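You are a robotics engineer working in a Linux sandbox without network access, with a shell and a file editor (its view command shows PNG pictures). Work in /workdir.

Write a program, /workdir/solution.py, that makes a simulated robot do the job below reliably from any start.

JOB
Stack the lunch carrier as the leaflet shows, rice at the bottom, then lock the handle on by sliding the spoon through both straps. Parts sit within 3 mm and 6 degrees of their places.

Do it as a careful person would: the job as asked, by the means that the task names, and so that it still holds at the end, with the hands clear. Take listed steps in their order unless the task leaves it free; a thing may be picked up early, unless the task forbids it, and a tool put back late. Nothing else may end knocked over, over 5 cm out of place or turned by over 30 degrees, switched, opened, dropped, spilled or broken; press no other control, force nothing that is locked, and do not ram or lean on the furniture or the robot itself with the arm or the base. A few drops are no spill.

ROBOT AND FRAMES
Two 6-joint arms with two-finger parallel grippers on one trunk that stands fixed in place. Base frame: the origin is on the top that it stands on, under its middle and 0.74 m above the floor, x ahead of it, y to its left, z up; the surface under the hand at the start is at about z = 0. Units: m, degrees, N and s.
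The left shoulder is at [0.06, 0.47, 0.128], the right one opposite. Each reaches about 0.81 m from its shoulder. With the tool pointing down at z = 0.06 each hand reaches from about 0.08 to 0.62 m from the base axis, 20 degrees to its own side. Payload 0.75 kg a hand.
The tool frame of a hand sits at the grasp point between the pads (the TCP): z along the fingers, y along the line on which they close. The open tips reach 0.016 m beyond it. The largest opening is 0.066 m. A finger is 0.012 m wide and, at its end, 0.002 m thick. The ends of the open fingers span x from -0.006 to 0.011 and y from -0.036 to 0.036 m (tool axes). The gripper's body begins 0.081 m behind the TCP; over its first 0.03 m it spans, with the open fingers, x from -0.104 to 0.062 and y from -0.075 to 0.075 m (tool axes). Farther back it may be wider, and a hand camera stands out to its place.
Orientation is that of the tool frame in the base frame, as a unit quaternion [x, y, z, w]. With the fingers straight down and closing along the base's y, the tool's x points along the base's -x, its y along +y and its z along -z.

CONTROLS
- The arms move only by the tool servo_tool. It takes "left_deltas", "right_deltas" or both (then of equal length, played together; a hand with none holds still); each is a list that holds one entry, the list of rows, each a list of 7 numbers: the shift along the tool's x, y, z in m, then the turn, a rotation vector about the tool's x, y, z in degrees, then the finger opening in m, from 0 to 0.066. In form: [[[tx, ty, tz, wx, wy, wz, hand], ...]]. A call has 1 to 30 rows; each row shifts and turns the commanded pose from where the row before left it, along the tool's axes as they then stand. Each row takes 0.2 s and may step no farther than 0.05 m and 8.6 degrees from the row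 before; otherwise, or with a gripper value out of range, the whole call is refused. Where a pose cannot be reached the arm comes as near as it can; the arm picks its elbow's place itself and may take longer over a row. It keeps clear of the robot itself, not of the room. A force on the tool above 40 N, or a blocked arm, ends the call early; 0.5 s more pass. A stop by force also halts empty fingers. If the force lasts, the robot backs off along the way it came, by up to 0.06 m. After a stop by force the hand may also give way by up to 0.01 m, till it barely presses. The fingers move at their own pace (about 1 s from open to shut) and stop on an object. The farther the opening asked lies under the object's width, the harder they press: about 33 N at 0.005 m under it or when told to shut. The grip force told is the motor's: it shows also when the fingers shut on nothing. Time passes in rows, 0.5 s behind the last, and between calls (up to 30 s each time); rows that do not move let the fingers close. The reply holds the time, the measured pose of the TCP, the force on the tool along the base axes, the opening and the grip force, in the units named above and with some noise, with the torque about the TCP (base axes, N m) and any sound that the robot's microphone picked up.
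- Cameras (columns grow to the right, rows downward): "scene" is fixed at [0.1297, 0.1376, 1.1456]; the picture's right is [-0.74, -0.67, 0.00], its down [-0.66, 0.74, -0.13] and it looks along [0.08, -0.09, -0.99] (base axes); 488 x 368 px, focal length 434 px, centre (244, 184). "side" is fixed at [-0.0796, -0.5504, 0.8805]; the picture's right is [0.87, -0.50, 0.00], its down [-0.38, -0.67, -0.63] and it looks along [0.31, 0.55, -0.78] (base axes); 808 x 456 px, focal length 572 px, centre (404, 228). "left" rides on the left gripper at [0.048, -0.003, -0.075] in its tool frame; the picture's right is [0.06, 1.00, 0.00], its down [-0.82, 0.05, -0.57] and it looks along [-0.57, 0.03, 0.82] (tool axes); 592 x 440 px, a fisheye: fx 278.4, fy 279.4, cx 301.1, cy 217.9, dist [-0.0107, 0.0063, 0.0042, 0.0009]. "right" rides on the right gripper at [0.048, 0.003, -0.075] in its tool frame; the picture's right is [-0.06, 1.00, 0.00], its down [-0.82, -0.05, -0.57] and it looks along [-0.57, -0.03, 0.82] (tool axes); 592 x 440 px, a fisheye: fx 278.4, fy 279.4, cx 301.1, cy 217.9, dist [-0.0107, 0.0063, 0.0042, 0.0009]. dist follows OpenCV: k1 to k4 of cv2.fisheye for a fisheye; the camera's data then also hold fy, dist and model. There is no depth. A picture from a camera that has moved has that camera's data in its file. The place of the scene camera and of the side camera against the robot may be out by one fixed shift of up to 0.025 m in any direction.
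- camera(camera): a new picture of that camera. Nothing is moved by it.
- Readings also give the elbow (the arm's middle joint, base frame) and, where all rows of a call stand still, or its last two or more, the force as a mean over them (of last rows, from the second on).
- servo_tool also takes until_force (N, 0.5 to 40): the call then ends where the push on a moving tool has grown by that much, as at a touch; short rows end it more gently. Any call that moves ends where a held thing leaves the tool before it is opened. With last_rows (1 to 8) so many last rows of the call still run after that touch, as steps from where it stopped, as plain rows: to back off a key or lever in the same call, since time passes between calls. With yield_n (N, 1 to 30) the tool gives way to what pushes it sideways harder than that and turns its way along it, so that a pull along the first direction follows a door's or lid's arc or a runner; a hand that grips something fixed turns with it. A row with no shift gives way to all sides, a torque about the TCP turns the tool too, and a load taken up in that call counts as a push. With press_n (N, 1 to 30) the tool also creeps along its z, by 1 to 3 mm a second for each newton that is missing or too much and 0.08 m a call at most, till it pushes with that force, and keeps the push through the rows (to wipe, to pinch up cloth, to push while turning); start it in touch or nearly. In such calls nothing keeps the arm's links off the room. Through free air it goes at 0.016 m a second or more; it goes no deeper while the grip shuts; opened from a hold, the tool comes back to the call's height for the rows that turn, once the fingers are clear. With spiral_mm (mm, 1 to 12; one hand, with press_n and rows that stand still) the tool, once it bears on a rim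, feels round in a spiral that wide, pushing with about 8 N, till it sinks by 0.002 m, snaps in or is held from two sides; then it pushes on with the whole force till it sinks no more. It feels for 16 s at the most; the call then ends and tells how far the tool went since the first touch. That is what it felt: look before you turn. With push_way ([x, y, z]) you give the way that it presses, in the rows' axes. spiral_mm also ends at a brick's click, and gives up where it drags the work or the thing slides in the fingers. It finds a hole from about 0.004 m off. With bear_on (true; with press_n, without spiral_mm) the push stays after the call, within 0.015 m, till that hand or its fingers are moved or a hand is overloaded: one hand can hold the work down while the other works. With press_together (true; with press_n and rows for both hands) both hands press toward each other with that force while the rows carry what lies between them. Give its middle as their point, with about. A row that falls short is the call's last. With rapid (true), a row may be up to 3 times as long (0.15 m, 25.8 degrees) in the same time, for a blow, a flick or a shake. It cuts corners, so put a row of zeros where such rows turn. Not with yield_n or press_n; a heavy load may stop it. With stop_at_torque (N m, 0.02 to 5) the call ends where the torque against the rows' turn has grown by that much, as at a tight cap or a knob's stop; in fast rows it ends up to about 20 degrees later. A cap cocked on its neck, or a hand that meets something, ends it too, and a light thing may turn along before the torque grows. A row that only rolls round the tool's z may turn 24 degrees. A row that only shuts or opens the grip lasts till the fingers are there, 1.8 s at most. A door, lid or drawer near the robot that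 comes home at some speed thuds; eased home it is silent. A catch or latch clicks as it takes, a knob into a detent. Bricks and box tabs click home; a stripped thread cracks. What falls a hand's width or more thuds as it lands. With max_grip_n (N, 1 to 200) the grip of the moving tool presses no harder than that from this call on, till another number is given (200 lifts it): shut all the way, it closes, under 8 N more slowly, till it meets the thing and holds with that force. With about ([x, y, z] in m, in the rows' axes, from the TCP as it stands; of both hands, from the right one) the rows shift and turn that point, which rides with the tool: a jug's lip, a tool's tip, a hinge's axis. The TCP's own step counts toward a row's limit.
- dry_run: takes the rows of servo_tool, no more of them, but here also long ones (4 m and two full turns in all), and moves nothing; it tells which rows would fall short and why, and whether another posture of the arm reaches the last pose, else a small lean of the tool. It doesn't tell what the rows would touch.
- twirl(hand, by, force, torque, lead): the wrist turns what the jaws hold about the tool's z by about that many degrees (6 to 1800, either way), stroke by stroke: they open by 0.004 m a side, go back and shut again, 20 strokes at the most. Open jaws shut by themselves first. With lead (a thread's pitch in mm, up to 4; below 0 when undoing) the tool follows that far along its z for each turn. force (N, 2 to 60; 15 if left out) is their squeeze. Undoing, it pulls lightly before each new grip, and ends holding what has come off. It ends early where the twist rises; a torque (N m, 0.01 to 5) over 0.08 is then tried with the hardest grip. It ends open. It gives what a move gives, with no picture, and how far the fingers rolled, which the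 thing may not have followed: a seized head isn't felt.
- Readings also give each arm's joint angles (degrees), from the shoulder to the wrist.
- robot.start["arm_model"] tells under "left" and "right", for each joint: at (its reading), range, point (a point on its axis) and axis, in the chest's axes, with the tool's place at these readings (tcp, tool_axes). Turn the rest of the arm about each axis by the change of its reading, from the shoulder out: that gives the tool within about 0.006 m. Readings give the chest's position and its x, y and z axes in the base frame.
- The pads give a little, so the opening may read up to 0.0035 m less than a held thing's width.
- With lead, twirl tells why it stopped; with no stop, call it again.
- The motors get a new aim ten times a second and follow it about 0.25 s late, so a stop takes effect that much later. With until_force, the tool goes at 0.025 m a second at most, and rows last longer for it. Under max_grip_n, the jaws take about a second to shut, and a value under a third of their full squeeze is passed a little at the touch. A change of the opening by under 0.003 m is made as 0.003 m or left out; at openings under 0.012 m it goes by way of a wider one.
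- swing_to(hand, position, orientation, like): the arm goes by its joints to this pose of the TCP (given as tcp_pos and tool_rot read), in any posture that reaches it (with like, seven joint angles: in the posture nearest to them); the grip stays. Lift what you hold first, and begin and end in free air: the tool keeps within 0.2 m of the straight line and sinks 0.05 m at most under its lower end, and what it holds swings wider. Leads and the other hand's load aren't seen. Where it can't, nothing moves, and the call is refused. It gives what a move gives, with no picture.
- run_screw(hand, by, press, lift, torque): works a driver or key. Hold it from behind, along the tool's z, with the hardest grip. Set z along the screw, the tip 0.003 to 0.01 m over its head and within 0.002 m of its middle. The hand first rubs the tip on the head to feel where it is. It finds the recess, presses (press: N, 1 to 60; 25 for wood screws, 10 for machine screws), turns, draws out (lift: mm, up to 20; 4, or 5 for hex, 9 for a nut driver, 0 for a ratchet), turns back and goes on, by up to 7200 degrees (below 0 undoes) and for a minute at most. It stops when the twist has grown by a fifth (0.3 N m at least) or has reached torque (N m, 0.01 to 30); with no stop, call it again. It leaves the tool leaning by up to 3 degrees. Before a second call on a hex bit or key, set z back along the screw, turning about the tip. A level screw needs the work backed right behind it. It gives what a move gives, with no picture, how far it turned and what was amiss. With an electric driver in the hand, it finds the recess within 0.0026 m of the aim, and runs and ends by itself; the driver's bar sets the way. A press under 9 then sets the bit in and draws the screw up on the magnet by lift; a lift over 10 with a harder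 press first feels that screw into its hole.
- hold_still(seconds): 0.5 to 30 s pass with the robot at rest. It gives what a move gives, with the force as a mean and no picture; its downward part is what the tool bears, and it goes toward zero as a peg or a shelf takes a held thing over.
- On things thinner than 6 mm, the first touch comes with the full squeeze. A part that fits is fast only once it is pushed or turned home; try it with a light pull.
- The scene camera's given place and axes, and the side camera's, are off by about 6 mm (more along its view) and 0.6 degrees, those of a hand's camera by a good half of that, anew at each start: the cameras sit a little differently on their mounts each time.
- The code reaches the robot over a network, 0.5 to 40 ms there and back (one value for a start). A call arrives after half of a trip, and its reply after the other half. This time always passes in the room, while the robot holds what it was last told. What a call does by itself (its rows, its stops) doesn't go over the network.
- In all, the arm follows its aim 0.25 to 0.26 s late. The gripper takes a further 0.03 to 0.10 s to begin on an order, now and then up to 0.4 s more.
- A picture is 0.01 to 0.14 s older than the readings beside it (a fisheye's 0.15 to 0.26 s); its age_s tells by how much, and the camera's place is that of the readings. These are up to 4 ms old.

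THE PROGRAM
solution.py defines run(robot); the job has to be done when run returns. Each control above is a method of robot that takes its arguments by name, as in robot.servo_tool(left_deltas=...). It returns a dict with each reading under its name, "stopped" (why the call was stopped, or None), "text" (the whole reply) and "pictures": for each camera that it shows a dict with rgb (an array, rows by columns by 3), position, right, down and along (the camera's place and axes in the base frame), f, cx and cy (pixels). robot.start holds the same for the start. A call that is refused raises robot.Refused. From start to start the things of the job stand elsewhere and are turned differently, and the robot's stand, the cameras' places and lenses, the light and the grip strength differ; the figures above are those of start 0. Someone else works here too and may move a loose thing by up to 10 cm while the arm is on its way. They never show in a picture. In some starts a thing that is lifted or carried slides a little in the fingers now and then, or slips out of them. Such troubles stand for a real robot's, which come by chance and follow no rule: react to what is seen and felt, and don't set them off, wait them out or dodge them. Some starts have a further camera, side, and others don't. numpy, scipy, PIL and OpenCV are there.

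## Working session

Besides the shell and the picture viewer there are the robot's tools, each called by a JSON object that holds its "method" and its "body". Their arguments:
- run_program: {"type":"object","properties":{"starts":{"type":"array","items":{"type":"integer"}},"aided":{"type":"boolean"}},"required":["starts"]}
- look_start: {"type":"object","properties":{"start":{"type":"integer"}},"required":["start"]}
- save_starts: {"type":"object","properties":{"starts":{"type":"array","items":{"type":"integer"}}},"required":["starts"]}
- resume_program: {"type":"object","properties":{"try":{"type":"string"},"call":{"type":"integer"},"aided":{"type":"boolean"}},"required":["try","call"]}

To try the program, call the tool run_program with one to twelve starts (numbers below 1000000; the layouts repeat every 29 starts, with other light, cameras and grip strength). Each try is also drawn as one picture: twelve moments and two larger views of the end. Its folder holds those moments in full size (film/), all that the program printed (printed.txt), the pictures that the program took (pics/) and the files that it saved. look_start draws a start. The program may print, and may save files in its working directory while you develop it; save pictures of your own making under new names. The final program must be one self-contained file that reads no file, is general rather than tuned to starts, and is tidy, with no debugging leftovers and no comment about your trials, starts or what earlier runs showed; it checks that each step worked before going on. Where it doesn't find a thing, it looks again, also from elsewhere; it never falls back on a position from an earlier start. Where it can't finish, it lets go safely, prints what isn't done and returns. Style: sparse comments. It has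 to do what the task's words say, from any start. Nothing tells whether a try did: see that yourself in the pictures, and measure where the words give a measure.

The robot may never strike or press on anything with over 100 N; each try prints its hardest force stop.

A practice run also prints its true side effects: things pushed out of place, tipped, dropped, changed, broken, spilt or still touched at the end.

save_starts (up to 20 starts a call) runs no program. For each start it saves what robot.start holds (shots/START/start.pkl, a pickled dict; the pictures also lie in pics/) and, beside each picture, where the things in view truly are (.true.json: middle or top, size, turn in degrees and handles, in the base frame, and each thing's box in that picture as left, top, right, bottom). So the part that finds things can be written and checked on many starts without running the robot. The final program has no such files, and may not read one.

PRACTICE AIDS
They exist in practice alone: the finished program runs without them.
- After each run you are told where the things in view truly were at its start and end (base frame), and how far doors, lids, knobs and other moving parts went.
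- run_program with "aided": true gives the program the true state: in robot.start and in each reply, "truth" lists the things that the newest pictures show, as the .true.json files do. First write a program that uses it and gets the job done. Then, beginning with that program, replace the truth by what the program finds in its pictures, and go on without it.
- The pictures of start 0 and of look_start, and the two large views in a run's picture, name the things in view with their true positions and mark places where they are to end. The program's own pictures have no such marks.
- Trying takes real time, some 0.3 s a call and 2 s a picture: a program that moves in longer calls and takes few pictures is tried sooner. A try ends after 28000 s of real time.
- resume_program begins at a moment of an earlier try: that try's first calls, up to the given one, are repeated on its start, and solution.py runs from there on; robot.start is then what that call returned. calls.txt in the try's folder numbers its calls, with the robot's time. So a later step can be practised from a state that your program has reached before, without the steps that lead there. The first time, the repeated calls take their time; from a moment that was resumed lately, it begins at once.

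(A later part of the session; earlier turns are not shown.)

```bash
cd /workdir && cat src/i_handler.py src/f_world.py
```

```text
PAD = 0.004
MOVED = np.r_[0.012, 0.012, 0.002, 2 * DEG, 2 * DEG, 8 * DEG]
SLID = spread(3, 4)
BUILT = spread(0.7, 0.5)


def pinch(point, closing, depth, lean=0.0, roll=0.0):
    """A grip on a point that lies depth beyond the TCP, closing along a bearing; lean turns it about that line, roll across it."""
    return pose(point) @ turned(EZ, closing - 90) @ DOWN @ turned(EY, lean) @ turned(EX, roll) @ pose((-PAD, 0, -depth))


def rim_grips(offsets):
    return [(abs(offset) / 10 + abs(lean) / 6, pinch(0.0528 * heading(side + offset) + 0.045 * EZ, side + offset + flip, 0.003, lean))
            for side in (90, 270) for offset in offsets for flip in (0, 180) for lean in (0, -10, 10)]


GRIPS = {
    TIER: rim_grips((0, -6, 6, -12, 12)),
    FRAME: [(abs(lean) / 10, pinch((x, 0, 0.226), closing, 0.0, lean))
            for x in (-0.0593, 0.0593) for closing in (0, 180) for lean in (0, -15, 15, -30, 30)],
    LID: [(lean / 10, pinch((0, 0, 0.019), closing, 0.009, lean)) for closing in range(0, 360, 15) for lean in (15, 22, 29, 36)],
    HANDLE: [(abs(roll) / 10, pinch((0, 0, 0.05), closing, 0.002, 0, roll)) for closing in (0, 180) for roll in range(-42, 43, 6)],
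    SPOON: [(abs(lean) / 10 + cost, pinch((0.0783, 0, 0.002), 270, depth, lean))
            for cost, depth in ((0, 0.008), (7, 0.0125)) for lean in (0, -10, 10)]}
ANY_RIM_GRIPS = rim_grips((0, -20, 20, -40, 40))
OPENINGS = {TIER: 0.026, FRAME: 0.03, LID: 0.046, HANDLE: 0.044, SPOON: 0.048}
WIDTHS = {TIER: (0.0015, 0.007), FRAME: (0.001, 0.007), LID: (0.016, 0.026), HANDLE: (0.009, 0.018), SPOON: (0.022, 0.031)}


def grips(arm, thing):
    low, high = WIDTHS[thing.shape]
    return low < arm.opening < high


class Handler(Scout):
    """Takes things up and sets them down."""

    handled = None

    def merit(self, arm, tools, thing):
        """How comfortably an arm takes each row of tool poses; below zero it cannot."""
        q = arm.joints(np.array(tools))
        merit = np.minimum(leeway(q).min(1) - 1, 10)
        for i in np.flatnonzero(merit > 0):
            merit[i] = min(merit[i], 1000 * self.room(arm, q[i], thing, OPENINGS[thing.shape]).min())
        return merit

    def choose(self, arm, thing, T, choice, courses):
        """The best of a choice of grips on a thing at T, and the course (poses of the thing) that it allows; or None."""
        standoff = 0.062 if thing.shape is FRAME else 0.08
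        picks = self.merit(arm, [[T @ G, backed(T @ G, standoff), raised(T @ G, standoff)] for _, G in choice], thing)
        options = []
        for (cost, G), pick in zip(choice, picks):
            if pick > 0:
                for course, place in zip(courses, self.merit(arm, [[P @ G for P in course] for course in courses], thing)):
                    if place > 0:
                        options.append((min(pick, place) + 0.2 * (pick + place) - cost + self.rng.normal(0, 0.2), G, course))
        return max(options, key=lambda option: option[0])[1:] if options else None

    def spots(self, thing, margin):
        """Points where a thing can stand free, wholly on the table or on a board."""
        points = block(np.arange(0.12, 0.44, 0.01), np.arange(-0.36, 0.5, 0.01), [0.01])
        footprint = max(0.058, np.hypot(*thing.shape.balls[:, :2].T).max() - 0.01)
        free = np.min([np.linalg.norm(points - p * (1, 1, 0), axis=1) - r
                       for p, r in ((EZ, 0.08), (self.left.shoulder, 0.14), (self.right.shoulder, 0.14))], 0) > footprint
        rests = np.zeros(len(points))
        for other in self.things:
            local = carry(inv(levelled(other.pose())), points)
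            if other.shape is BOARD:
                beyond = np.abs(local[:, :2]) - other.shape.pieces[0].points[:, :2].max(0)
                inside = beyond.max(1) < -footprint
                free &= inside | (np.linalg.norm(beyond.clip(0), axis=1) > footprint + 0.004)
                rests[inside] = BOARD.level
            elif other is not thing:
                free &= np.linalg.norm(local[:, None, :2] - other.shape.balls[:, :2], axis=2).min(1) > footprint + margin
        return np.c_[points[:, :2], rests][free]

    def park(self, arm):
        outward = heading(-25 if arm is self.left else 25)
        self.travel(arm, pointing(arm.shoulder * (1, 1, 0) + 0.3 * outward + 0.22 * EZ, bearing(outward)))

    def take(self, arm, thing, grip):
        """Brings the open fingers round a thing in stages, looking whether it is still there, and shuts them."""
        note('take', thing.name, arm.side, 'q', (arm.joints(thing.pose() @ grip) / DEG).round())
        self.handled = thing
        stages = (0.062, 0.04, 0.0) if thing.shape is FRAME else (0.08, 0.03, 0.0)
        self.travel(arm, backed(thing.pose() @ grip, stages[0]))
        arm.grip(OPEN)
        for before, distance in zip(stages, stages[1:]):
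            fit = self.see(self.picture(arm), thing, slack=MOVED)
            if not fit.good or fit.jumped and (fit.share < 0.45 or np.linalg.norm(fit.shift[:3]) > 0.008):
                raise Trouble(f'the {thing.name} is not where it was')
            arm.grip(OPENINGS[thing.shape])
            if distance == 0:
                arm.settle(backed(thing.pose() @ grip, before - 0.005), 0.002, 2)
            arm.glide(backed(thing.pose() @ grip, distance))
        arm.settle(thing.pose() @ grip, 0.0014, 3)
        arm.grip(0.0)
        note('gripped', arm.opening)
        if not grips(arm, thing):
            raise Trouble(f'the fingers have missed the {thing.name}')
        if thing.parent is None:
            thing.home = thing.pose()
        arm.held, arm.pivot = thing, carry(grip, (PAD, 0, 0.006))
        thing.put(arm.tool, thing.pose(), BUILT)
        thing.loosen(SLID, arm.pivot)

    def sees_load(self, arm, view):
        """Measures how the held thing sits in the fingers."""
        arm.held.loosen(spread(0.2, 0.3), arm.pivot)
        return grips(arm, arm.held) and any(self.see(view, arm.held, 0.33, slack, arm.pivot).good for slack in (SLID, 3 * SLID))

    def check_load(self, arm):
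        if not self.sees_load(arm, self.picture(arm)):
            raise Trouble(f'the {arm.held.name} is not seen in the fingers')

    def let_go(self, arm, parent, T, sigma):
        thing, arm.held = arm.held, None
        thing.put(parent, T, sigma)
        arm.grip(OPENINGS[thing.shape])
        arm.retreat(0.055 if thing.shape is FRAME else 0.032)

    def set_down(self, arm, T):
        thing = arm.held
        self.travel(arm, arm.holding(raised(T, 0.03)))
        self.sees_load(arm, self.picture(arm))
        arm.glide(arm.holding(raised(T, 0.008)))
        arm.settle(arm.holding(raised(T, 0.008)), 0.002, 2)
        arm.glide(arm.holding(raised(T, -0.002)), 0.004, free=False)
        self.let_go(arm, None, T, UPRIGHT if thing.shape is FRAME else LYING)
        self.see(self.picture(arm), thing)


POLE = mm([(0, 0, 25, 58)] + [(-0.45 * z, 0, z, 36) for z in range(70, 500, 45)])
LEAFLET_SIDE = Shape([Piece(mm(np.vstack([block((500, 800), (-210, 370), [0]), block((630, 800), (-210, 370), [270])])))])
FIT_ERROR = np.diag(spread(0.35, 0.25) ** 2)


class World:
    """The arms and the things, with the means to look at them and to move among them."""

    def __init__(self, robot):
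        self.robot, self.belief, self.rng = robot, Belief(), np.random.default_rng(0)
        self.things, self.floor = [], 0.0
        self.arms = self.left, self.right = Arm(self, 'left'), Arm(self, 'right')

    def other(self, arm):
        return self.right if arm is self.left else self.left

    def add(self, name, shape, T, sigma):
        self.things.append(Node(self.belief, None, T, sigma, shape, name))
        return self.things[-1]

    def named(self, name):
        return next((t for t in self.things if t.name == name), None)

    @contextmanager
    def above(self, floor):
        """Keeps the arms above a height while it is not known what stands on the table."""
        before, self.floor = self.floor, floor
        try:
            yield
        finally:
            self.floor = before

    def picture(self, arm):
        view = View(self.robot.camera(camera=arm.side)['pictures'][arm.side])
        arm.stands_at(view.T @ inv(arm.mount))
        view.arm, view.reading = arm, arm.reading
        view.balls = self.other(arm).balls(self.other(arm).q)[2:]
        arm.fingers.shape = finger_shape(arm.opening)
        if arm.asked == OPEN:
            self.see(view, arm.fingers)
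        view.T = arm.camera.pose()
        view.clear[view.silhouette(arm.fingers.shape, arm.tool.pose(), 4)] = 0
        view.maps = {}
        return view

    def screen(self, view, thing):
        view.screens = [(t.shape, t.pose()) for t in self.things if t is not thing and t.shape is not BOARD]

    def compare(self, view, thing):
        """A thing's best fit in a picture, with the slopes and the covariance of its pose against the camera."""
        T, camera = thing.pose(), view.arm.camera
        view.T = camera.pose()
        self.screen(view, thing)
        H = thing.slopes(T[:3, 3]) - camera.slopes(T[:3, 3])
        about = lever(-T[:3, :3] @ thing.shape.middle)
        covariance = H @ self.belief.P @ H.T + about @ FIT_ERROR @ about.T
        return locate(view, thing.shape, T, covariance), H, covariance

    def see(self, view, thing, need=0.3, slack=None, about=None):
        """Fits a thing in a picture and tells the filter; with slack the thing may have moved."""
        fit, H, covariance = self.compare(view, thing)
        fit.jumped = False
        if slack is not None and fit.extent >= 25:
            steady = self.belief.P.copy()
            thing.loosen(slack, about)
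            loose = self.compare(view, thing)
            if loose[0].extent >= 25 and loose[0].share > max(need, 1.12 * fit.share + 0.02):
                fit, H, covariance = loose
                fit.jumped = True
            else:
                self.belief.P = steady
        note('see', view, thing, fit)
        fit.good = fit.extent >= 25 and fit.share >= need
        if fit.good:
            about = lever(thing.pose()[:3, 3] - fit.centre)
            damp = np.linalg.inv(np.eye(6) + fit.information @ about @ FIT_ERROR @ about.T)
            pull = (fit.information + np.linalg.inv(covariance)) @ fit.shift
            self.belief.update(H, damp @ fit.information, damp @ pull)
        return fit

    def room(self, arm, q, ignore=None, opening=None, keep_off=()):
        """How near the arm and its load come to anything, for many postures."""
        balls = arm.balls(q, opening)[:, :-4]
        if arm.held:
            load = moved(arm.true_links(q)[-1] @ arm.tool.local @ arm.held.local, arm.held.shape.balls)
            balls = np.concatenate([balls, load], 1)
        points, radii = balls[..., :3], balls[..., 3]
        nearest = points[..., 2] - self.floor
        others = np.vstack([POLE, self.other(arm).balls(self.other(arm).q), *keep_off])
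        nearest = np.minimum(nearest, (np.linalg.norm(points[..., None, :] - others[:, :3], axis=-1) - others[:, 3]).min(-1) - 0.015)
        nearest = np.minimum(nearest, LEAFLET_SIDE.distance(points) + 0.02)
        for thing in self.things:
            if thing is not arm.held and thing is not ignore:
                local = carry(inv(thing.pose()), points)
                near = np.linalg.norm(local - thing.shape.middle, axis=-1) < thing.shape.radius + 0.08
                if near.any():
                    nearest[near] = np.minimum(nearest[near], thing.shape.distance(local[near]))
        return (nearest - radii).min(1)

    def travel(self, arm, goal):
        path = Route(self, arm, goal).postures(0.025 if arm.held else 0.04)
        if path is None:
            raise Trouble(f'the {arm.side} arm has no free way')
        arm.play(path)


class Route:
    """A free way to a pose, in arcs about the shoulder that keep a load level."""

    def __init__(self, world, arm, goal):
        self.world, self.arm = world, arm
        self.upright = pose(R=(arm.held.local if arm.held else inv(DOWN))[:3, :3])
        self.ends = a, b = np.array([self.coordinates(arm.tool.pose()), self.coordinates(goal)])
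        q = np.array([arm.q, arm.joints(goal)])
        roll = q[1, 5] - q[0, 5]
        b[6] = a[6] - roll + wrap(b[6] - a[6] + roll, 2 * np.pi)
        self.rooms, self.spare = world.room(arm, q) - 0.002, min(0, leeway(q).min() - 1)

    def coordinates(self, T):
        """Bearing, radius and height, then lean and twist."""
        d, level = T[:3, 3] - self.arm.shoulder * (1, 1, 0), T @ self.upright
        waist, yaw = np.arctan2(d[1], d[0]), yaw_of(level) * DEG
        lean = rotvec((hinge(2, -waist) @ level @ hinge(2, waist - yaw))[:3, :3])
        return np.r_[waist, np.hypot(d[0], d[1]), d[2], lean, yaw - waist]

    def joints(self, c):
        T = np.tile(np.eye(4), (len(c), 1, 1))
        T[:, :3, :3], T[:, 0, 3], T[:, 2, 3] = spin(c[:, 3:6]), c[:, 1], c[:, 2]
        return self.arm.joints(pose(self.arm.shoulder * (1, 1, 0)) @ hinge(2, c[:, 0]) @ T @ hinge(2, c[:, 6]) @ inv(self.upright))

    @staticmethod
    def length(c, d):
        return np.linalg.norm((c - d) * (0.4, 1, 1, 0.12, 0.12, 0.12, 0.06), axis=-1)

    def tolls(self, c):
        """What a metre costs at each place: more near things, and without limit where the arm cannot be."""
        q = self.joints(c)
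        room = self.world.room(self.arm, q)
        least = np.minimum(0.012, (self.rooms + 0.02 * self.length(c[:, None], self.ends)).min(1))
        return np.where((leeway(q) >= self.spare) & (room >= least), 1 + (np.maximum(0, 0.03 - room) / 0.008) ** 2, np.inf)

    def cost(self, c, d):
        places = np.linspace(c, d, int(self.length(c, d) / 0.008) + 3)
        smooth = np.abs(np.diff(self.joints(places), axis=0)).max() < 25 * DEG
        return (self.length(c, d) + 0.02) * self.tolls(places).mean() if smooth else np.inf

    def search(self, count):
        rng, (a, b) = self.world.rng, self.ends
        places = between(a, b, rng.uniform(-0.6, 1.6, count).clip(0, 1))
        places[:, 3:6] *= rng.uniform(0, 3, (count, 1)).clip(0, 1)
        places[:, :3] += rng.normal(0, (0.15, 0.04, 0.05), (count, 3)) * (rng.random((count, 3)) < 0.5)
        places[:, 1:3] = np.where(rng.random((count, 2)) < 0.5, places[:, 1:3], rng.uniform((0.22, 0.09), (0.46, 0.36), (count, 2)))
        places = np.vstack([a, b, places[self.tolls(places) < 2.5]])
        lengths = self.length(places[:, None], places) + 0.02
        costs, known = lengths.copy(), np.eye(len(places), dtype=bool)
        for _ in range(count):
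            way = shortest(costs * (1 + lengths / 0.1))
            legs = [(i, j) for i, j in zip(way, way[1:]) if not known[i, j]]
            for i, j in legs or combinations(way, 2):
                costs[i, j] = costs[j, i] = self.cost(places[i], places[j])
                known[i, j] = known[j, i] = True
            if not legs:
                return places[shortest(np.where(known, costs, np.inf))]
        return []

    def postures(self, pace):
        """One posture a row, coming to rest at each corner; None where no way is found."""
        way = self.ends if self.cost(*self.ends) < 1.3 * self.length(*self.ends) + 0.05 else []
        for count in (200, 600):
            way = way if len(way) else self.search(count)
        legs = [between(c, d, eased(int(1.57 * max(self.length(c, d), 0.2 * np.abs(c - d)[3:].max()) / pace) + 2)) for c, d in zip(way, way[1:])]
        return self.joints(np.vstack(legs)) if legs else None


def between(a, b, t):
    return a + t[:, None] * (b - a)


def shortest(costs):
    """The nodes on the cheapest way from node 0 to node 1."""
    total, before = dijkstra(costs, indices=1, return_predecessors=True)
    way = [0] if np.isfinite(total[0]) else []
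    while way and way[-1] != 1:
        way.append(before[way[-1]])
    return way
```

```bash
cd /workdir && cat src/g_finder.py src/h_scout.py src/d_belief.py && cat exp/log.py exp/rec.py lg.sh build.py
```

```text
LYING = np.r_[0.003, 0.003, 0.004, 3 * DEG, 3 * DEG, 2 * DEG]
NEW = np.r_[0.03, 0.03, 0.004, 3 * DEG, 3 * DEG, 10 * DEG]
STANDING = np.r_[0.03, 0.03, 0.0003, 0.1 * DEG, 0.1 * DEG, 10 * DEG]
UPRIGHT = np.minimum(STANDING, 2 * LYING)
RESTS = {POT: (0.008,), TIER: (0.008, 0), FRAME: (0,), BOARD: (0,), LID: (0.008, 0), HANDLE: (0.008, 0), SPOON: (0.019, 0.009, 0.001)}
HUES = {'sambar': 17, 'kootu': 49, 'beans': 103, 'beetroot': 332}
FOODS = ('rice', *HUES)
SHAPES = {**dict.fromkeys(FOODS, TIER), 'frame': FRAME, 'handle': HANDLE, 'lid': LID, 'spoon': SPOON, 'board': BOARD, 'other board': BOARD}


class Finder:
    """Finds things in a set of pictures."""

    def __init__(self, world, views):
        self.world, self.views = world, views

    def recall(self):
        """Each view in turn, with its arm as it stood then."""
        readings = [arm.reading for arm in self.world.arms]
        for view in self.views:
            view.arm.stands_at(view.reading)
            view.T = view.arm.camera.pose()
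            yield view
        for arm, reading in zip(self.world.arms, readings):
            arm.stands_at(reading)

    def prepare(self, view, thing):
        self.world.screen(view, thing)
        view.open = view.clear > 0
        for shape, T in view.screens:
            view.open &= ~view.silhouette(shape, T, 2)

    def judge(self, views, shape, T):
        """How well the worst part of a shape shows near a pose, and the pose as the best view has it."""
        sigma = np.minimum(LYING, STANDING * 3) if shape in (FRAME, BOARD) else LYING
        views = sorted(views, key=lambda view: -view.outline(shape, T, 12.0)[:, 6].sum())[:4]
        fits = [locate(view, shape, T, np.diag(sigma ** 2)) for view in views]
        found, shown = np.sum([(fit.found, fit.shown) for fit in fits], 0)
        shares = found / (shown + 6)
        return (shares.min() + shares.mean()) / 2, max(fits, key=lambda fit: fit.found.sum()).T

    def candidates(self, views, shape, name):
        known = [t for t in self.world.things if t.name != name and (t.shape is BOARD) == (shape is BOARD)]
        for rest in RESTS[shape]:
            for T in sweep(views, shape, rest, 6):
                if all(np.hypot(*gap(t.pose(), T)[:2]) > (0.2 if shape is BOARD else 0.03) for t in known):
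                    yield T

    def search(self, name):
        """Looks for a thing all over the table and, if it is there, tells the filter."""
        shape, thing = SHAPES[name], self.world.named(name)
        for view in self.recall():
            self.prepare(view, thing)
        poses = [T for T in self.candidates(self.views, shape, name) if shape is not TIER or food_in(self.views, T) == name]
        judged = [self.judge(self.views, shape, T) for T in poses]
        proof, T = max(judged, key=lambda pair: pair[0], default=(0, None))
        note('search', name, sorted(round(float(j[0]), 2) for j in judged)[::-1][:3])
        if proof < 0.3:
            return None
        T, sigma = (levelled(T), STANDING) if shape in (FRAME, BOARD) else (T, NEW)
        thing = thing or self.world.add(name, shape, T, sigma)
        thing.put(None, T, np.minimum(sigma, 1.5 * LYING))
        for view in self.recall():
            self.world.see(view, thing)
        return thing

    def find_pots(self):
        """Finds the pots with coloured food, which set the arms right, and then their lugs."""
        world = self.world
        for view in self.recall():
            for pot in sorted(world.things, key=lambda pot: -len(view.outline(POT, pot.pose(), 12.0))):
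                world.see(view, pot, 0.4)
            self.prepare(view, None)
            fits = [locate(view, POT, T, np.diag(LYING ** 2)) for T in self.candidates([view], POT, None)]
            for fit in sorted(fits, key=lambda fit: -fit.value):
                food = food_in([view], fit.T)
                if fit.value > 0.5 and fit.extent > 90 and food not in (None, 'rice') and not world.named(food):
                    world.see(view, world.add(food, POT, flat(*fit.T[:2, 3], 0.008), NEW))
                    view.T = view.arm.camera.pose()
        for tier in world.things:
            for view in self.recall():
                world.screen(view, tier)
            tier.shape, tier.local = TIER, best_turn(self.views, TIER, tier.pose())
            for view in self.recall():
                world.see(view, tier)


def food_in(views, T):
    """The name of the food in a tier at this pose, or None."""
    points = carry(T, mm(lathe((8, 30), (16, 30), (24, 30), (30, 30), n=16)))
    samples = np.vstack([view.sample(view.pixels(points)[None])[0][view.shows(points) & (unit(view.T[:3, 3] - points)[:, 2] > 0.62)]
                         for view in views])
    if len(samples) < 20:
        return None
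    hue, saturation, _ = cv2.cvtColor(np.median(samples, 0)[None, None], cv2.COLOR_RGB2HSV)[0, 0]
    if saturation < 0.2:
        return 'rice'
    name = min(HUES, key=lambda name: abs(wrap(hue - HUES[name])))
    return name if abs(wrap(hue - HUES[name])) < 30 else None


TABLE = block(np.arange(0.12, 0.53, 0.025), np.arange(-0.42, 0.63, 0.025), [0.03])
OVER_FRAME, OVER_PARTS = 0.25, 0.06


def pointing(p, yaw, lean=0.0, toward=0.0):
    """A tool pose with the fingers down, tipped by lean degrees toward a bearing."""
    return pose(p) @ turned(heading(toward - 90), lean) @ turned(EZ, yaw) @ DOWN


class Scout(World):
    """Chooses where to look from, and finds what is missing."""

    def vantage(self, arm, points, worth, distances, leans, towards=(0, 360), upward=2, keep_off=()):
        """Takes a hand to where its camera shows the most worth among points; returns how well each is shown."""
        rng, count, camera = self.rng, 3000, arm.blank
        toward, lean = rng.uniform(*towards, count) * DEG, rng.uniform(*leans, count) * DEG
        T = hinge(2, toward) @ hinge(1, -lean) @ hinge(2, rng.uniform(0, 2 * np.pi, count)) @ DOWN
        aim = points[rng.choice(len(points), count, p=worth / worth.sum())]
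        T[:, :3, 3] = aim - T[:, :3, 2] * rng.uniform(*distances, (count, 1))
        q = arm.joints(T)
        fit = (leeway(q) > 4) & (T[:, 2, 3] > self.floor + 0.04)
        eyes, q, T = T[fit] @ arm.camera.local, q[fit], T[fit]
        rays = points - eyes[:, None, :3, 3]
        quality = np.minimum(1, (distances[0] + 0.08) / np.linalg.norm(rays, axis=-1)) * np.abs(unit(rays)[..., 2]) ** upward
        quality *= camera.clear[camera.index(camera.lens(rays @ eyes[:, :3, :3]))]
        ease = 1 - 0.04 * np.abs(q - arm.q).sum(1) - 0.5 * np.maximum(0, q[:, 1] - 20 * DEG)
        best = np.argsort(-(quality @ worth) * ease)[:900]
        best = best[self.room(arm, q[best], opening=OPEN, keep_off=keep_off) > 0.022][:30]
        camera.balls = np.vstack([self.other(arm).balls(self.other(arm).q), *keep_off])
        camera.screens = [(t.shape, t.pose()) for t in self.things if t.shape is not BOARD]
        for i in best:
            camera.T = eyes[i]
            quality[i] *= camera.shows(points + 0.004 * unit(eyes[i, :3, 3] - points))
        for i in sorted(best, key=lambda i: -(quality[i] @ worth) * ease[i])[:6]:
            path = Route(self, arm, T[i]).postures(0.04)
            if path is not None:
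                arm.play(path)
                arm.grip(OPEN)
                return quality[i]
        raise Trouble(f'the {arm.side} hand finds no place to look from')

    def scan(self, arm, worth, count):
        """Pictures of the table that between them cover what is worth seeing; worth is used up."""
        views = []
        for _ in range(count):
            worth *= 1 - 0.6 * self.vantage(arm, TABLE, worth, (max(0.16, self.floor + 0.02), 0.33), (0, 28))
            views.append(self.picture(arm))
        return views

    def survey(self):
        for arm in self.arms:
            T = arm.tool.pose()
            outward = bearing(T[:3, 3] - arm.shoulder)
            higher = (pointing((*T[:2, 3], 0.3), yaw_of(T @ DOWN), lean, outward) for lean in range(0, 45, 3))
            arm.grip(OPEN)
            arm.glide(next((P for P in higher if leeway(arm.joints(P)) > 2), T), 0.02)
        worths = [np.where(side * TABLE[:, 1] > 0.06 * side - 0.1, 1.0, 0.02) for side in (1, -1)]
        finder = Finder(self, [])
        for count in (4, 2, 2, 2, 2):
            with self.above(OVER_PARTS if self.named('frame') else OVER_FRAME):
                for arm, worth in zip(self.arms, worths):
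                    finder.views += self.scan(arm, worth, count)
            if not self.things:
                finder.find_pots()
            missing = [name for name in ('frame', *SHAPES) if not (self.named(name) or finder.search(name))]
            if not missing:
                return
        if any(SHAPES[name] is not BOARD for name in missing):
            raise Trouble('not found: ' + ', '.join(missing))

    def lookers(self, thing):
        """The empty hands, the nearer one first."""
        return sorted((arm for arm in self.arms if not arm.held), key=lambda arm: np.linalg.norm(thing.pose()[:3, 3] - arm.shoulder))

    def look_at(self, arm, thing):
        points = carry(thing.pose(), thing.shape.balls[:, :3])
        self.vantage(arm, points, np.ones(len(points)), (0.14, 0.3), (10, 60), upward=0)
        return self.picture(arm)

    def find_again(self, thing):
        """Looks for a thing that has left its place, first near it, then all over the table."""
        away, hands = np.linalg.norm(TABLE[:, :2] - thing.pose()[:2, 3], axis=1), self.lookers(thing)
        for hand, reach in ((0, 0.09), (0, 0.14), (-1, 0.2), (0, 0.5), (-1, 0.5)):
            with self.above(OVER_FRAME if thing.shape is FRAME else OVER_PARTS):
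                views = self.scan(hands[hand], np.exp(-0.5 * (away / reach) ** 2), 3)
            if Finder(self, views).search(thing.name):
                return
        raise Trouble(f'the {thing.name} is not found again')


class Belief:
    """One Kalman filter over the arms' errors, the cameras' mounts and the poses of all things."""

    def __init__(self):
        self.P = np.zeros((0, 0))
        self.members = []

    def join(self, member, sigma):
        self.P = block_diag(self.P, np.diag(sigma ** 2))
        self.members.append(member)
        return slice(len(self.P) - len(sigma), len(self.P))

    def loosen(self, block, sigma, keep=1.0):
        self.P[block] *= keep
        self.P[:, block] *= keep
        self.P[block, block] += np.diag(sigma ** 2)

    def update(self, H, information, pull):
        gain = self.P @ H.T @ np.linalg.inv(np.eye(6) + information @ H @ self.P @ H.T)
        self.P -= gain @ information @ H @ self.P
        self.P = (self.P + self.P.T) / 2
        step = gain @ pull
        for member in self.members:
            member.correct(step[member.block])


class Node:
    """A pose that rides on a parent, or stands in the base frame."""

    def __init__(self, belief, parent, local, sigma, shape=None, name=''):
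        self.belief, self.parent, self.local, self.shape, self.name = belief, parent, local, shape, name
        self.block = belief.join(self, sigma)

    def pose(self):
        return self.parent.pose() @ self.local if self.parent else self.local

    def slopes(self, point):
        """How the filter's entries nudge this pose, about a point."""
        H = self.parent.slopes(point) if self.parent else np.zeros((6, len(self.belief.P)))
        R = self.parent.pose()[:3, :3] if self.parent else np.eye(3)
        H[:, self.block] = lever(point - self.pose()[:3, 3]) @ block_diag(R, R)
        return H

    def correct(self, step):
        self.local = nudged(self.local, step)

    def put(self, parent, T, sigma):
        self.parent, self.local = parent, inv(parent.pose()) @ T if parent else T
        self.belief.loosen(self.block, sigma, keep=0.0)

    def loosen(self, sigma, about=None):
        """Allows for a nudge that was not seen, about the node's origin or a point in its own frame."""
        L = np.eye(6) if about is None else lever(-self.local[:3, :3] @ about)
        self.belief.P[self.block, self.block] += L @ np.diag(sigma ** 2) @ L.T
import os, sys, traceback
LOG = open('log.txt', 'w'); REC = []; MOVES = []
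def truth_of(name):
    c = [t for k, t in REC[0].truth.items() if name in k]
    return c[0] if len(c) == 1 else None
def note(*a):
    if not REC: return
    r = REC[0]; s = ' '.join(map(str, a)) if a[0] not in ('see', 'move') else ''
    if a[0] == 'move':
        arm, before, path, way, free = a[1:]
        MOVES.append(dict(n=r.n, side=arm.side, before=before, goal=path[-1], rows=len(path), way=way, free=free, q=arm.q, cmd=posture(arm.shoulder, arm.command), held=arm.held and arm.held.name, text=r.last['text'], force=r.last[arm.side + '_wrist_force']))
        return
    if a[0] == 'see':
        v, t, f = a[1:]
        if t.name == 'fingers' and f.share > .45: return
        s = f"  {v.arm.side[0]}#{v.__dict__.setdefault('n', r.n)} {t.name} s{f.share:.2f} e{f.extent:.0f} u{f.surprise:.0f} d{np.linalg.norm(f.shift[:3])*1000:.1f}/{np.linalg.norm(f.shift[3:])/DEG:.1f}{' JUMP' if f.jumped else ''}"
        v.__dict__.setdefault('fits', []).append((t.shape, f.T, v.T, list(v.screens)))
        if v.n == r.n: draw(v)
    elif a[0] == 'rel':
        t, fr = a[1:]; u, w = truth_of(t.name), truth_of('frame'); E = inv(levelled(fr.pose())) @ t.pose()
        h = u['size'][2] / 2 - (0.0043 if t.shape is SPOON else 0) if u else 0
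        s = f"REL {t.name} est {(carry(E, (0, 0, h)) * 1000).round(1).tolist()} y{wrap(yaw_of(E), 180):.1f} t{tilt_of(E):.1f}"
        if u and w:
            F = flat(*w['centre'][:2], 0, yaw_of(fr.pose()) + wrap(w['yaw'] - yaw_of(fr.pose()), 180))
            s += f" true {(carry(inv(F), u['centre']) * 1000).round(1).tolist()} y{wrap(u['yaw'] - w['yaw'], 180):.0f} t{u['tilt']} frame t{w['tilt']} err{((fr.pose()[:2, 3] - w['centre'][:2]) * 1000).round().tolist()}"
    LOG.write((s if a[0] == 'see' else f'[{r.n} {r.last["time_s"] if r.__dict__.get("last") else 0:.0f}s] ' + s).replace(', ', ',') + '\n'); LOG.flush()
def draw(v):
    im = cv2.resize(np.ascontiguousarray(v.image[..., ::-1].clip(0, 255).astype(np.uint8)), None, fx=2, fy=2, interpolation=cv2.INTER_CUBIC); keep = v.T, v.screens
    for shape, T, v.T, v.screens in v.fits:
        for x, y in (v.pixels(carry(T, v.outline(shape, T, 4.0)[:, :3])) + .5) * 2 - .5:
            cv2.circle(im, (int(x * 16), int(y * 16)), 14, (0, 255, 255), -1, cv2.LINE_AA, 4)
    v.T, v.screens = keep; cv2.imwrite(f'fit_{v.n:03d}.jpg', im)
class Counter(Recorder):
    def __getattr__(s, name):
        def call(**kw):
            r = getattr(s.robot, name)(**kw); s.n += 1; s.note(r)
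            if name != 'camera': s.last = r
            if r.get('stopped'): note('STOP', r['stopped'])
            return r
        return call
_run = run
def run(robot):
    REC.append(Counter(robot)); t0 = time.time()
    try: _run(REC[0])
    except Exception: note(traceback.format_exc()); print(traceback.format_exc()[-600:])
    pickle.dump(MOVES, open('moves.pkl', 'wb')); pickle.dump({k: v for k, v in robot.start.items() if k != 'pictures'}, open('start.pkl', 'wb'))
    note('end real', round(time.time() - t0), 'cpu', round(time.process_time()))
import pickle, time
np.set_printoptions(precision=4, suppress=True, linewidth=200)
class Recorder:
    def __init__(s, robot):
        s.robot = robot; s.start = robot.start; s.Refused = robot.Refused; s.calls = []; s.truth = {}; s.n = 0
        s.note(robot.start)
    def note(s, r):
        for t in r.get('truth', []): s.truth[t['name'] + ('' if 'board' not in t['name'] else ' L' if t['centre'][1] > 0 else ' R')] = t
    def __getattr__(s, name):
        def call(**kw):
            r = getattr(s.robot, name)(**kw); s.n += 1; s.note(r); s.last = r if name != 'camera' else s.__dict__.get('last')
            k = dict(r)
            if r.get('pictures'): k['pictures'] = {c: dict(p, rgb=cv2.imencode('.png', p['rgb'])[1]) for c, p in r['pictures'].items()}
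            s.calls.append((name, kw, k)); return r
        return call
    def save(s): pickle.dump({'start': s.start, 'calls': s.calls}, open('rec.pkl', 'wb'))
#!/bin/bash
# short log: last REL of each run of RELs, no 'see' lines
for d in "$@"; do echo "== $d"; grep -v "^  [lr]#" runs/$d/log.txt | sed -n '/surveyed/,$p' | grep -v "gripped\|surveyed" | awk '/REL /{l=$0; next} {if(l)print l; l=""; print} END{if(l)print l}' | sed 's/ q \[.*//; s/ frame t0//; s/ err.*//' | cut -c1-170; done
import glob, sys
src=''.join(open(f).read() for f in sorted(glob.glob('/workdir/src/*.py')))
for extra in sys.argv[1:]: src+='\n\n'+open(f'/workdir/exp/{extra}.py').read()
open('/workdir/solution.py','w').write(src)
compile(src,'solution.py','exec'); print(len(src.splitlines()),'lines')
```

```bash
cd /workdir && export OMP_NUM_THREADS=1 OPENBLAS_NUM_THREADS=1 && python build.py rec log && wc -l solution.py
```

```text
1705 lines
1705 solution.py
```

{"method": "run_program", "body": {"starts": [6,16], "aided": true}}

```text
start 6: the program ran to its end; ended at 720 s after 419 calls; force stops 0; side effects: none; picture: runs/013_start6/film.png
truly, at the start (base frame, m): carrier frame middle [0.31, 0.08, 0.124], turned -90.0 degrees; rice tier middle [0.421, 0.28, 0.031], turned -97.0 degrees; sambar tier middle [0.232, -0.139, 0.031], turned -172.0 degrees; kootu tier middle [0.239, 0.486, 0.031], turned 148.0 degrees; beans tier middle [0.287, 0.284, 0.031], turned 70.0 degrees; beetroot tier middle [0.45, 0.462, 0.031], turned 19.0 degrees; carrier lid middle [0.322, -0.334, 0.02], turned 78.0 degrees; carrier handle middle [0.417, -0.051, 0.037], turned -177.0 degrees; locking spoon middle [0.456, -0.234, 0.019], turned -89.0 degrees; draining board middle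 [0.347, -0.199, 0.01], turned -89.0 degrees; lunch carrier leaflet middle [0.636, 0.146, 0.133], turned -88.0 degrees; draining board middle [0.359, 0.368, 0.004], turned -97.0 degrees
truly, at the end (base frame, m): carrier frame middle [0.282, 0.041, 0.124], turned -114.0 degrees; rice tier middle [0.282, 0.041, 0.027], turned 66.0 degrees; sambar tier middle [0.282, 0.04, 0.067], turned -114.0 degrees; kootu tier middle [0.283, 0.04, 0.107], turned -114.0 degrees; beans tier middle [0.283, 0.041, 0.147], turned -114.0 degrees; beetroot tier middle [0.282, 0.042, 0.187], turned 66.0 degrees; carrier lid middle [0.283, 0.042, 0.216], turned -154.0 degrees; carrier handle middle [0.283, 0.042, 0.258], turned -114.0 degrees; locking spoon middle [0.272, 0.022, 0.231], turned -114.0 degrees; draining board middle [0.359, 0.368, 0.004], turned -97.0 degrees; draining board middle [0.347, -0.199, 0.01], turned -89.0 degrees; lunch carrier leaflet middle [0.636, 0.146, 0.133], turned -88.0 degrees
the carrier is stacked and locked

start 16: the program ran to its end; ended at 704 s after 449 calls; force stops 0; side effects: none; picture: runs/013_start16/film.png
truly, at the start (base frame, m): carrier frame middle [0.21, 0.133, 0.124], turned 9.0 degrees; rice tier middle [0.367, 0.101, 0.023], turned 91.0 degrees; sambar tier middle [0.149, -0.055, 0.029], turned -176.0 degrees; kootu tier middle [0.248, 0.538, 0.031], turned -146.0 degrees; beans tier middle [0.247, 0.315, 0.031], turned 49.0 degrees; beetroot tier middle [0.44, 0.546, 0.03], turned -40.0 degrees; carrier lid middle [0.241, -0.284, 0.02], turned -164.0 degrees; carrier handle middle [0.335, -0.065, 0.037], turned -90.0 degrees; locking spoon middle [0.403, -0.172, 0.019], turned -90.0 degrees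; draining board middle [0.295, -0.135, 0.01], turned -90.0 degrees; lunch carrier leaflet middle [0.58, 0.13, 0.133], turned -90.0 degrees; draining board middle [0.315, 0.419, 0.004], turned -83.0 degrees
truly, at the end (base frame, m): carrier frame middle [0.243, 0.088, 0.124], turned 72.0 degrees; rice tier middle [0.243, 0.087, 0.027], turned -107.0 degrees; sambar tier middle [0.243, 0.087, 0.067], turned -108.0 degrees; kootu tier middle [0.243, 0.088, 0.107], turned -108.0 degrees; beans tier middle [0.244, 0.088, 0.147], turned -107.0 degrees; beetroot tier middle [0.243, 0.088, 0.187], turned -107.0 degrees; carrier lid middle [0.244, 0.089, 0.216], turned 29.0 degrees; carrier handle middle [0.244, 0.089, 0.258], turned -108.0 degrees; locking spoon middle [0.236, 0.068, 0.231], turned -108.0 degrees; draining board middle [0.315, 0.419, 0.004], turned -83.0 degrees; draining board middle [0.295, -0.135, 0.01], turned -90.0 degrees; lunch carrier leaflet middle [0.58, 0.13, 0.133], turned -90.0 degrees
the spoon is caught on its way in
the carrier is stacked and locked
```

```bash
cd /workdir && ./lg.sh 013_start6 013_start16; tail -1 runs/013_start6/log.txt
```

```text
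== 013_start6
[23 67s] take frame left
[43 106s] take rice left
[88 174s] REL rice est [0.6,-0.2,26.6] y0.0 t0.6 true [0.0,0.0,27.0] y0 t0
[90 185s] take sambar right
[111 230s] take sambar left
[152 299s] REL sambar est [0.4,-0.4,66.3] y0.1 t0.2 true [-0.9,-0.4,67.0] y0 t0
[153 302s] take kootu left
[189 366s] REL kootu est [-0.0,-1.4,106.7] y0.1 t0.8 true [-1.4,-1.7,107.0] y0 t0
[190 371s] take beans left
[237 439s] REL beans est [-0.5,-0.9,146.1] y-0.2 t0.4 true [-1.8,-0.8,147.0] y0 t0
[238 443s] take beetroot left
[276 506s] REL beetroot est [-0.2,0.1,186.6] y-0.2 t0.2 true [-1.3,0.5,187.0] y0 t0
[277 511s] take lid right
[312 565s] REL lid est [-1.1,-1.8,217.0] y60.0 t0.5 true [-1.8,-0.8,216.0] y-40 t0
[313 570s] take handle right
[357 634s] REL handle est [-0.8,-0.6,258.2] y-0.1 t0.3 true [-1.3,0.5,258.0] y0 t0
[358 638s] take spoon right
[417 715s] REL spoon est [-22.0,1.0,232.1] y0.0 t0.5 true [-21.4,1.4,231.0] y0 t0
[419 720s] end real 974 cpu 103
== 013_start16
[23 67s] take frame left
[43 108s] take rice left
[85 170s] REL rice est [0.4,-0.2,25.7] y0.2 t0.2 true [-0.6,-1.3,27.0] y0 t0
[86 174s] take sambar left
[125 243s] REL sambar est [-1.2,-0.9,66.1] y-0.1 t0.4 true [-1.6,-1.6,67.0] y0 t0
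[126 247s] take kootu left
[168 316s] REL kootu est [0.3,0.1,105.9] y0.2 t0.3 true [-0.6,-1.3,107.0] y0 t0
[169 321s] take beans left
[213 384s] REL beans est [0.8,-0.5,146.3] y0.1 t0.2 true [0.3,-1.0,147.0] y0 t0
[214 388s] take beetroot left
[267 462s] REL beetroot est [0.9,0.1,186.6] y0.2 t0.2 true [0.3,-1.0,187.0] y0 t0
[268 469s] take lid right
[310 525s] REL lid est [0.4,-0.5,216.6] y-60.0 t0.6 true [0.6,-1.9,216.0] y-43 t0
[311 528s] take handle right
[341 576s] REL handle est [-0.3,0.5,258.4] y-0.4 t0.2 true [0.3,-1.0,258.0] y0 t0
[342 582s] take spoon right
[371 624s] REL spoon est [-172.3,2.7,234.8] y-0.1 t2.2 true [-169.5,0.7,236.0] y0 t9 frame t1
[371 624s] TROUBLE the spoon is caught on its way in
[447 699s] REL spoon est [-22.4,0.7,231.7] y-0.3 t0.4 true [-21.2,0.5,231.0] y0 t0
[449 704s] end real 979 cpu 110
[419 720s] end real 974 cpu 103
```

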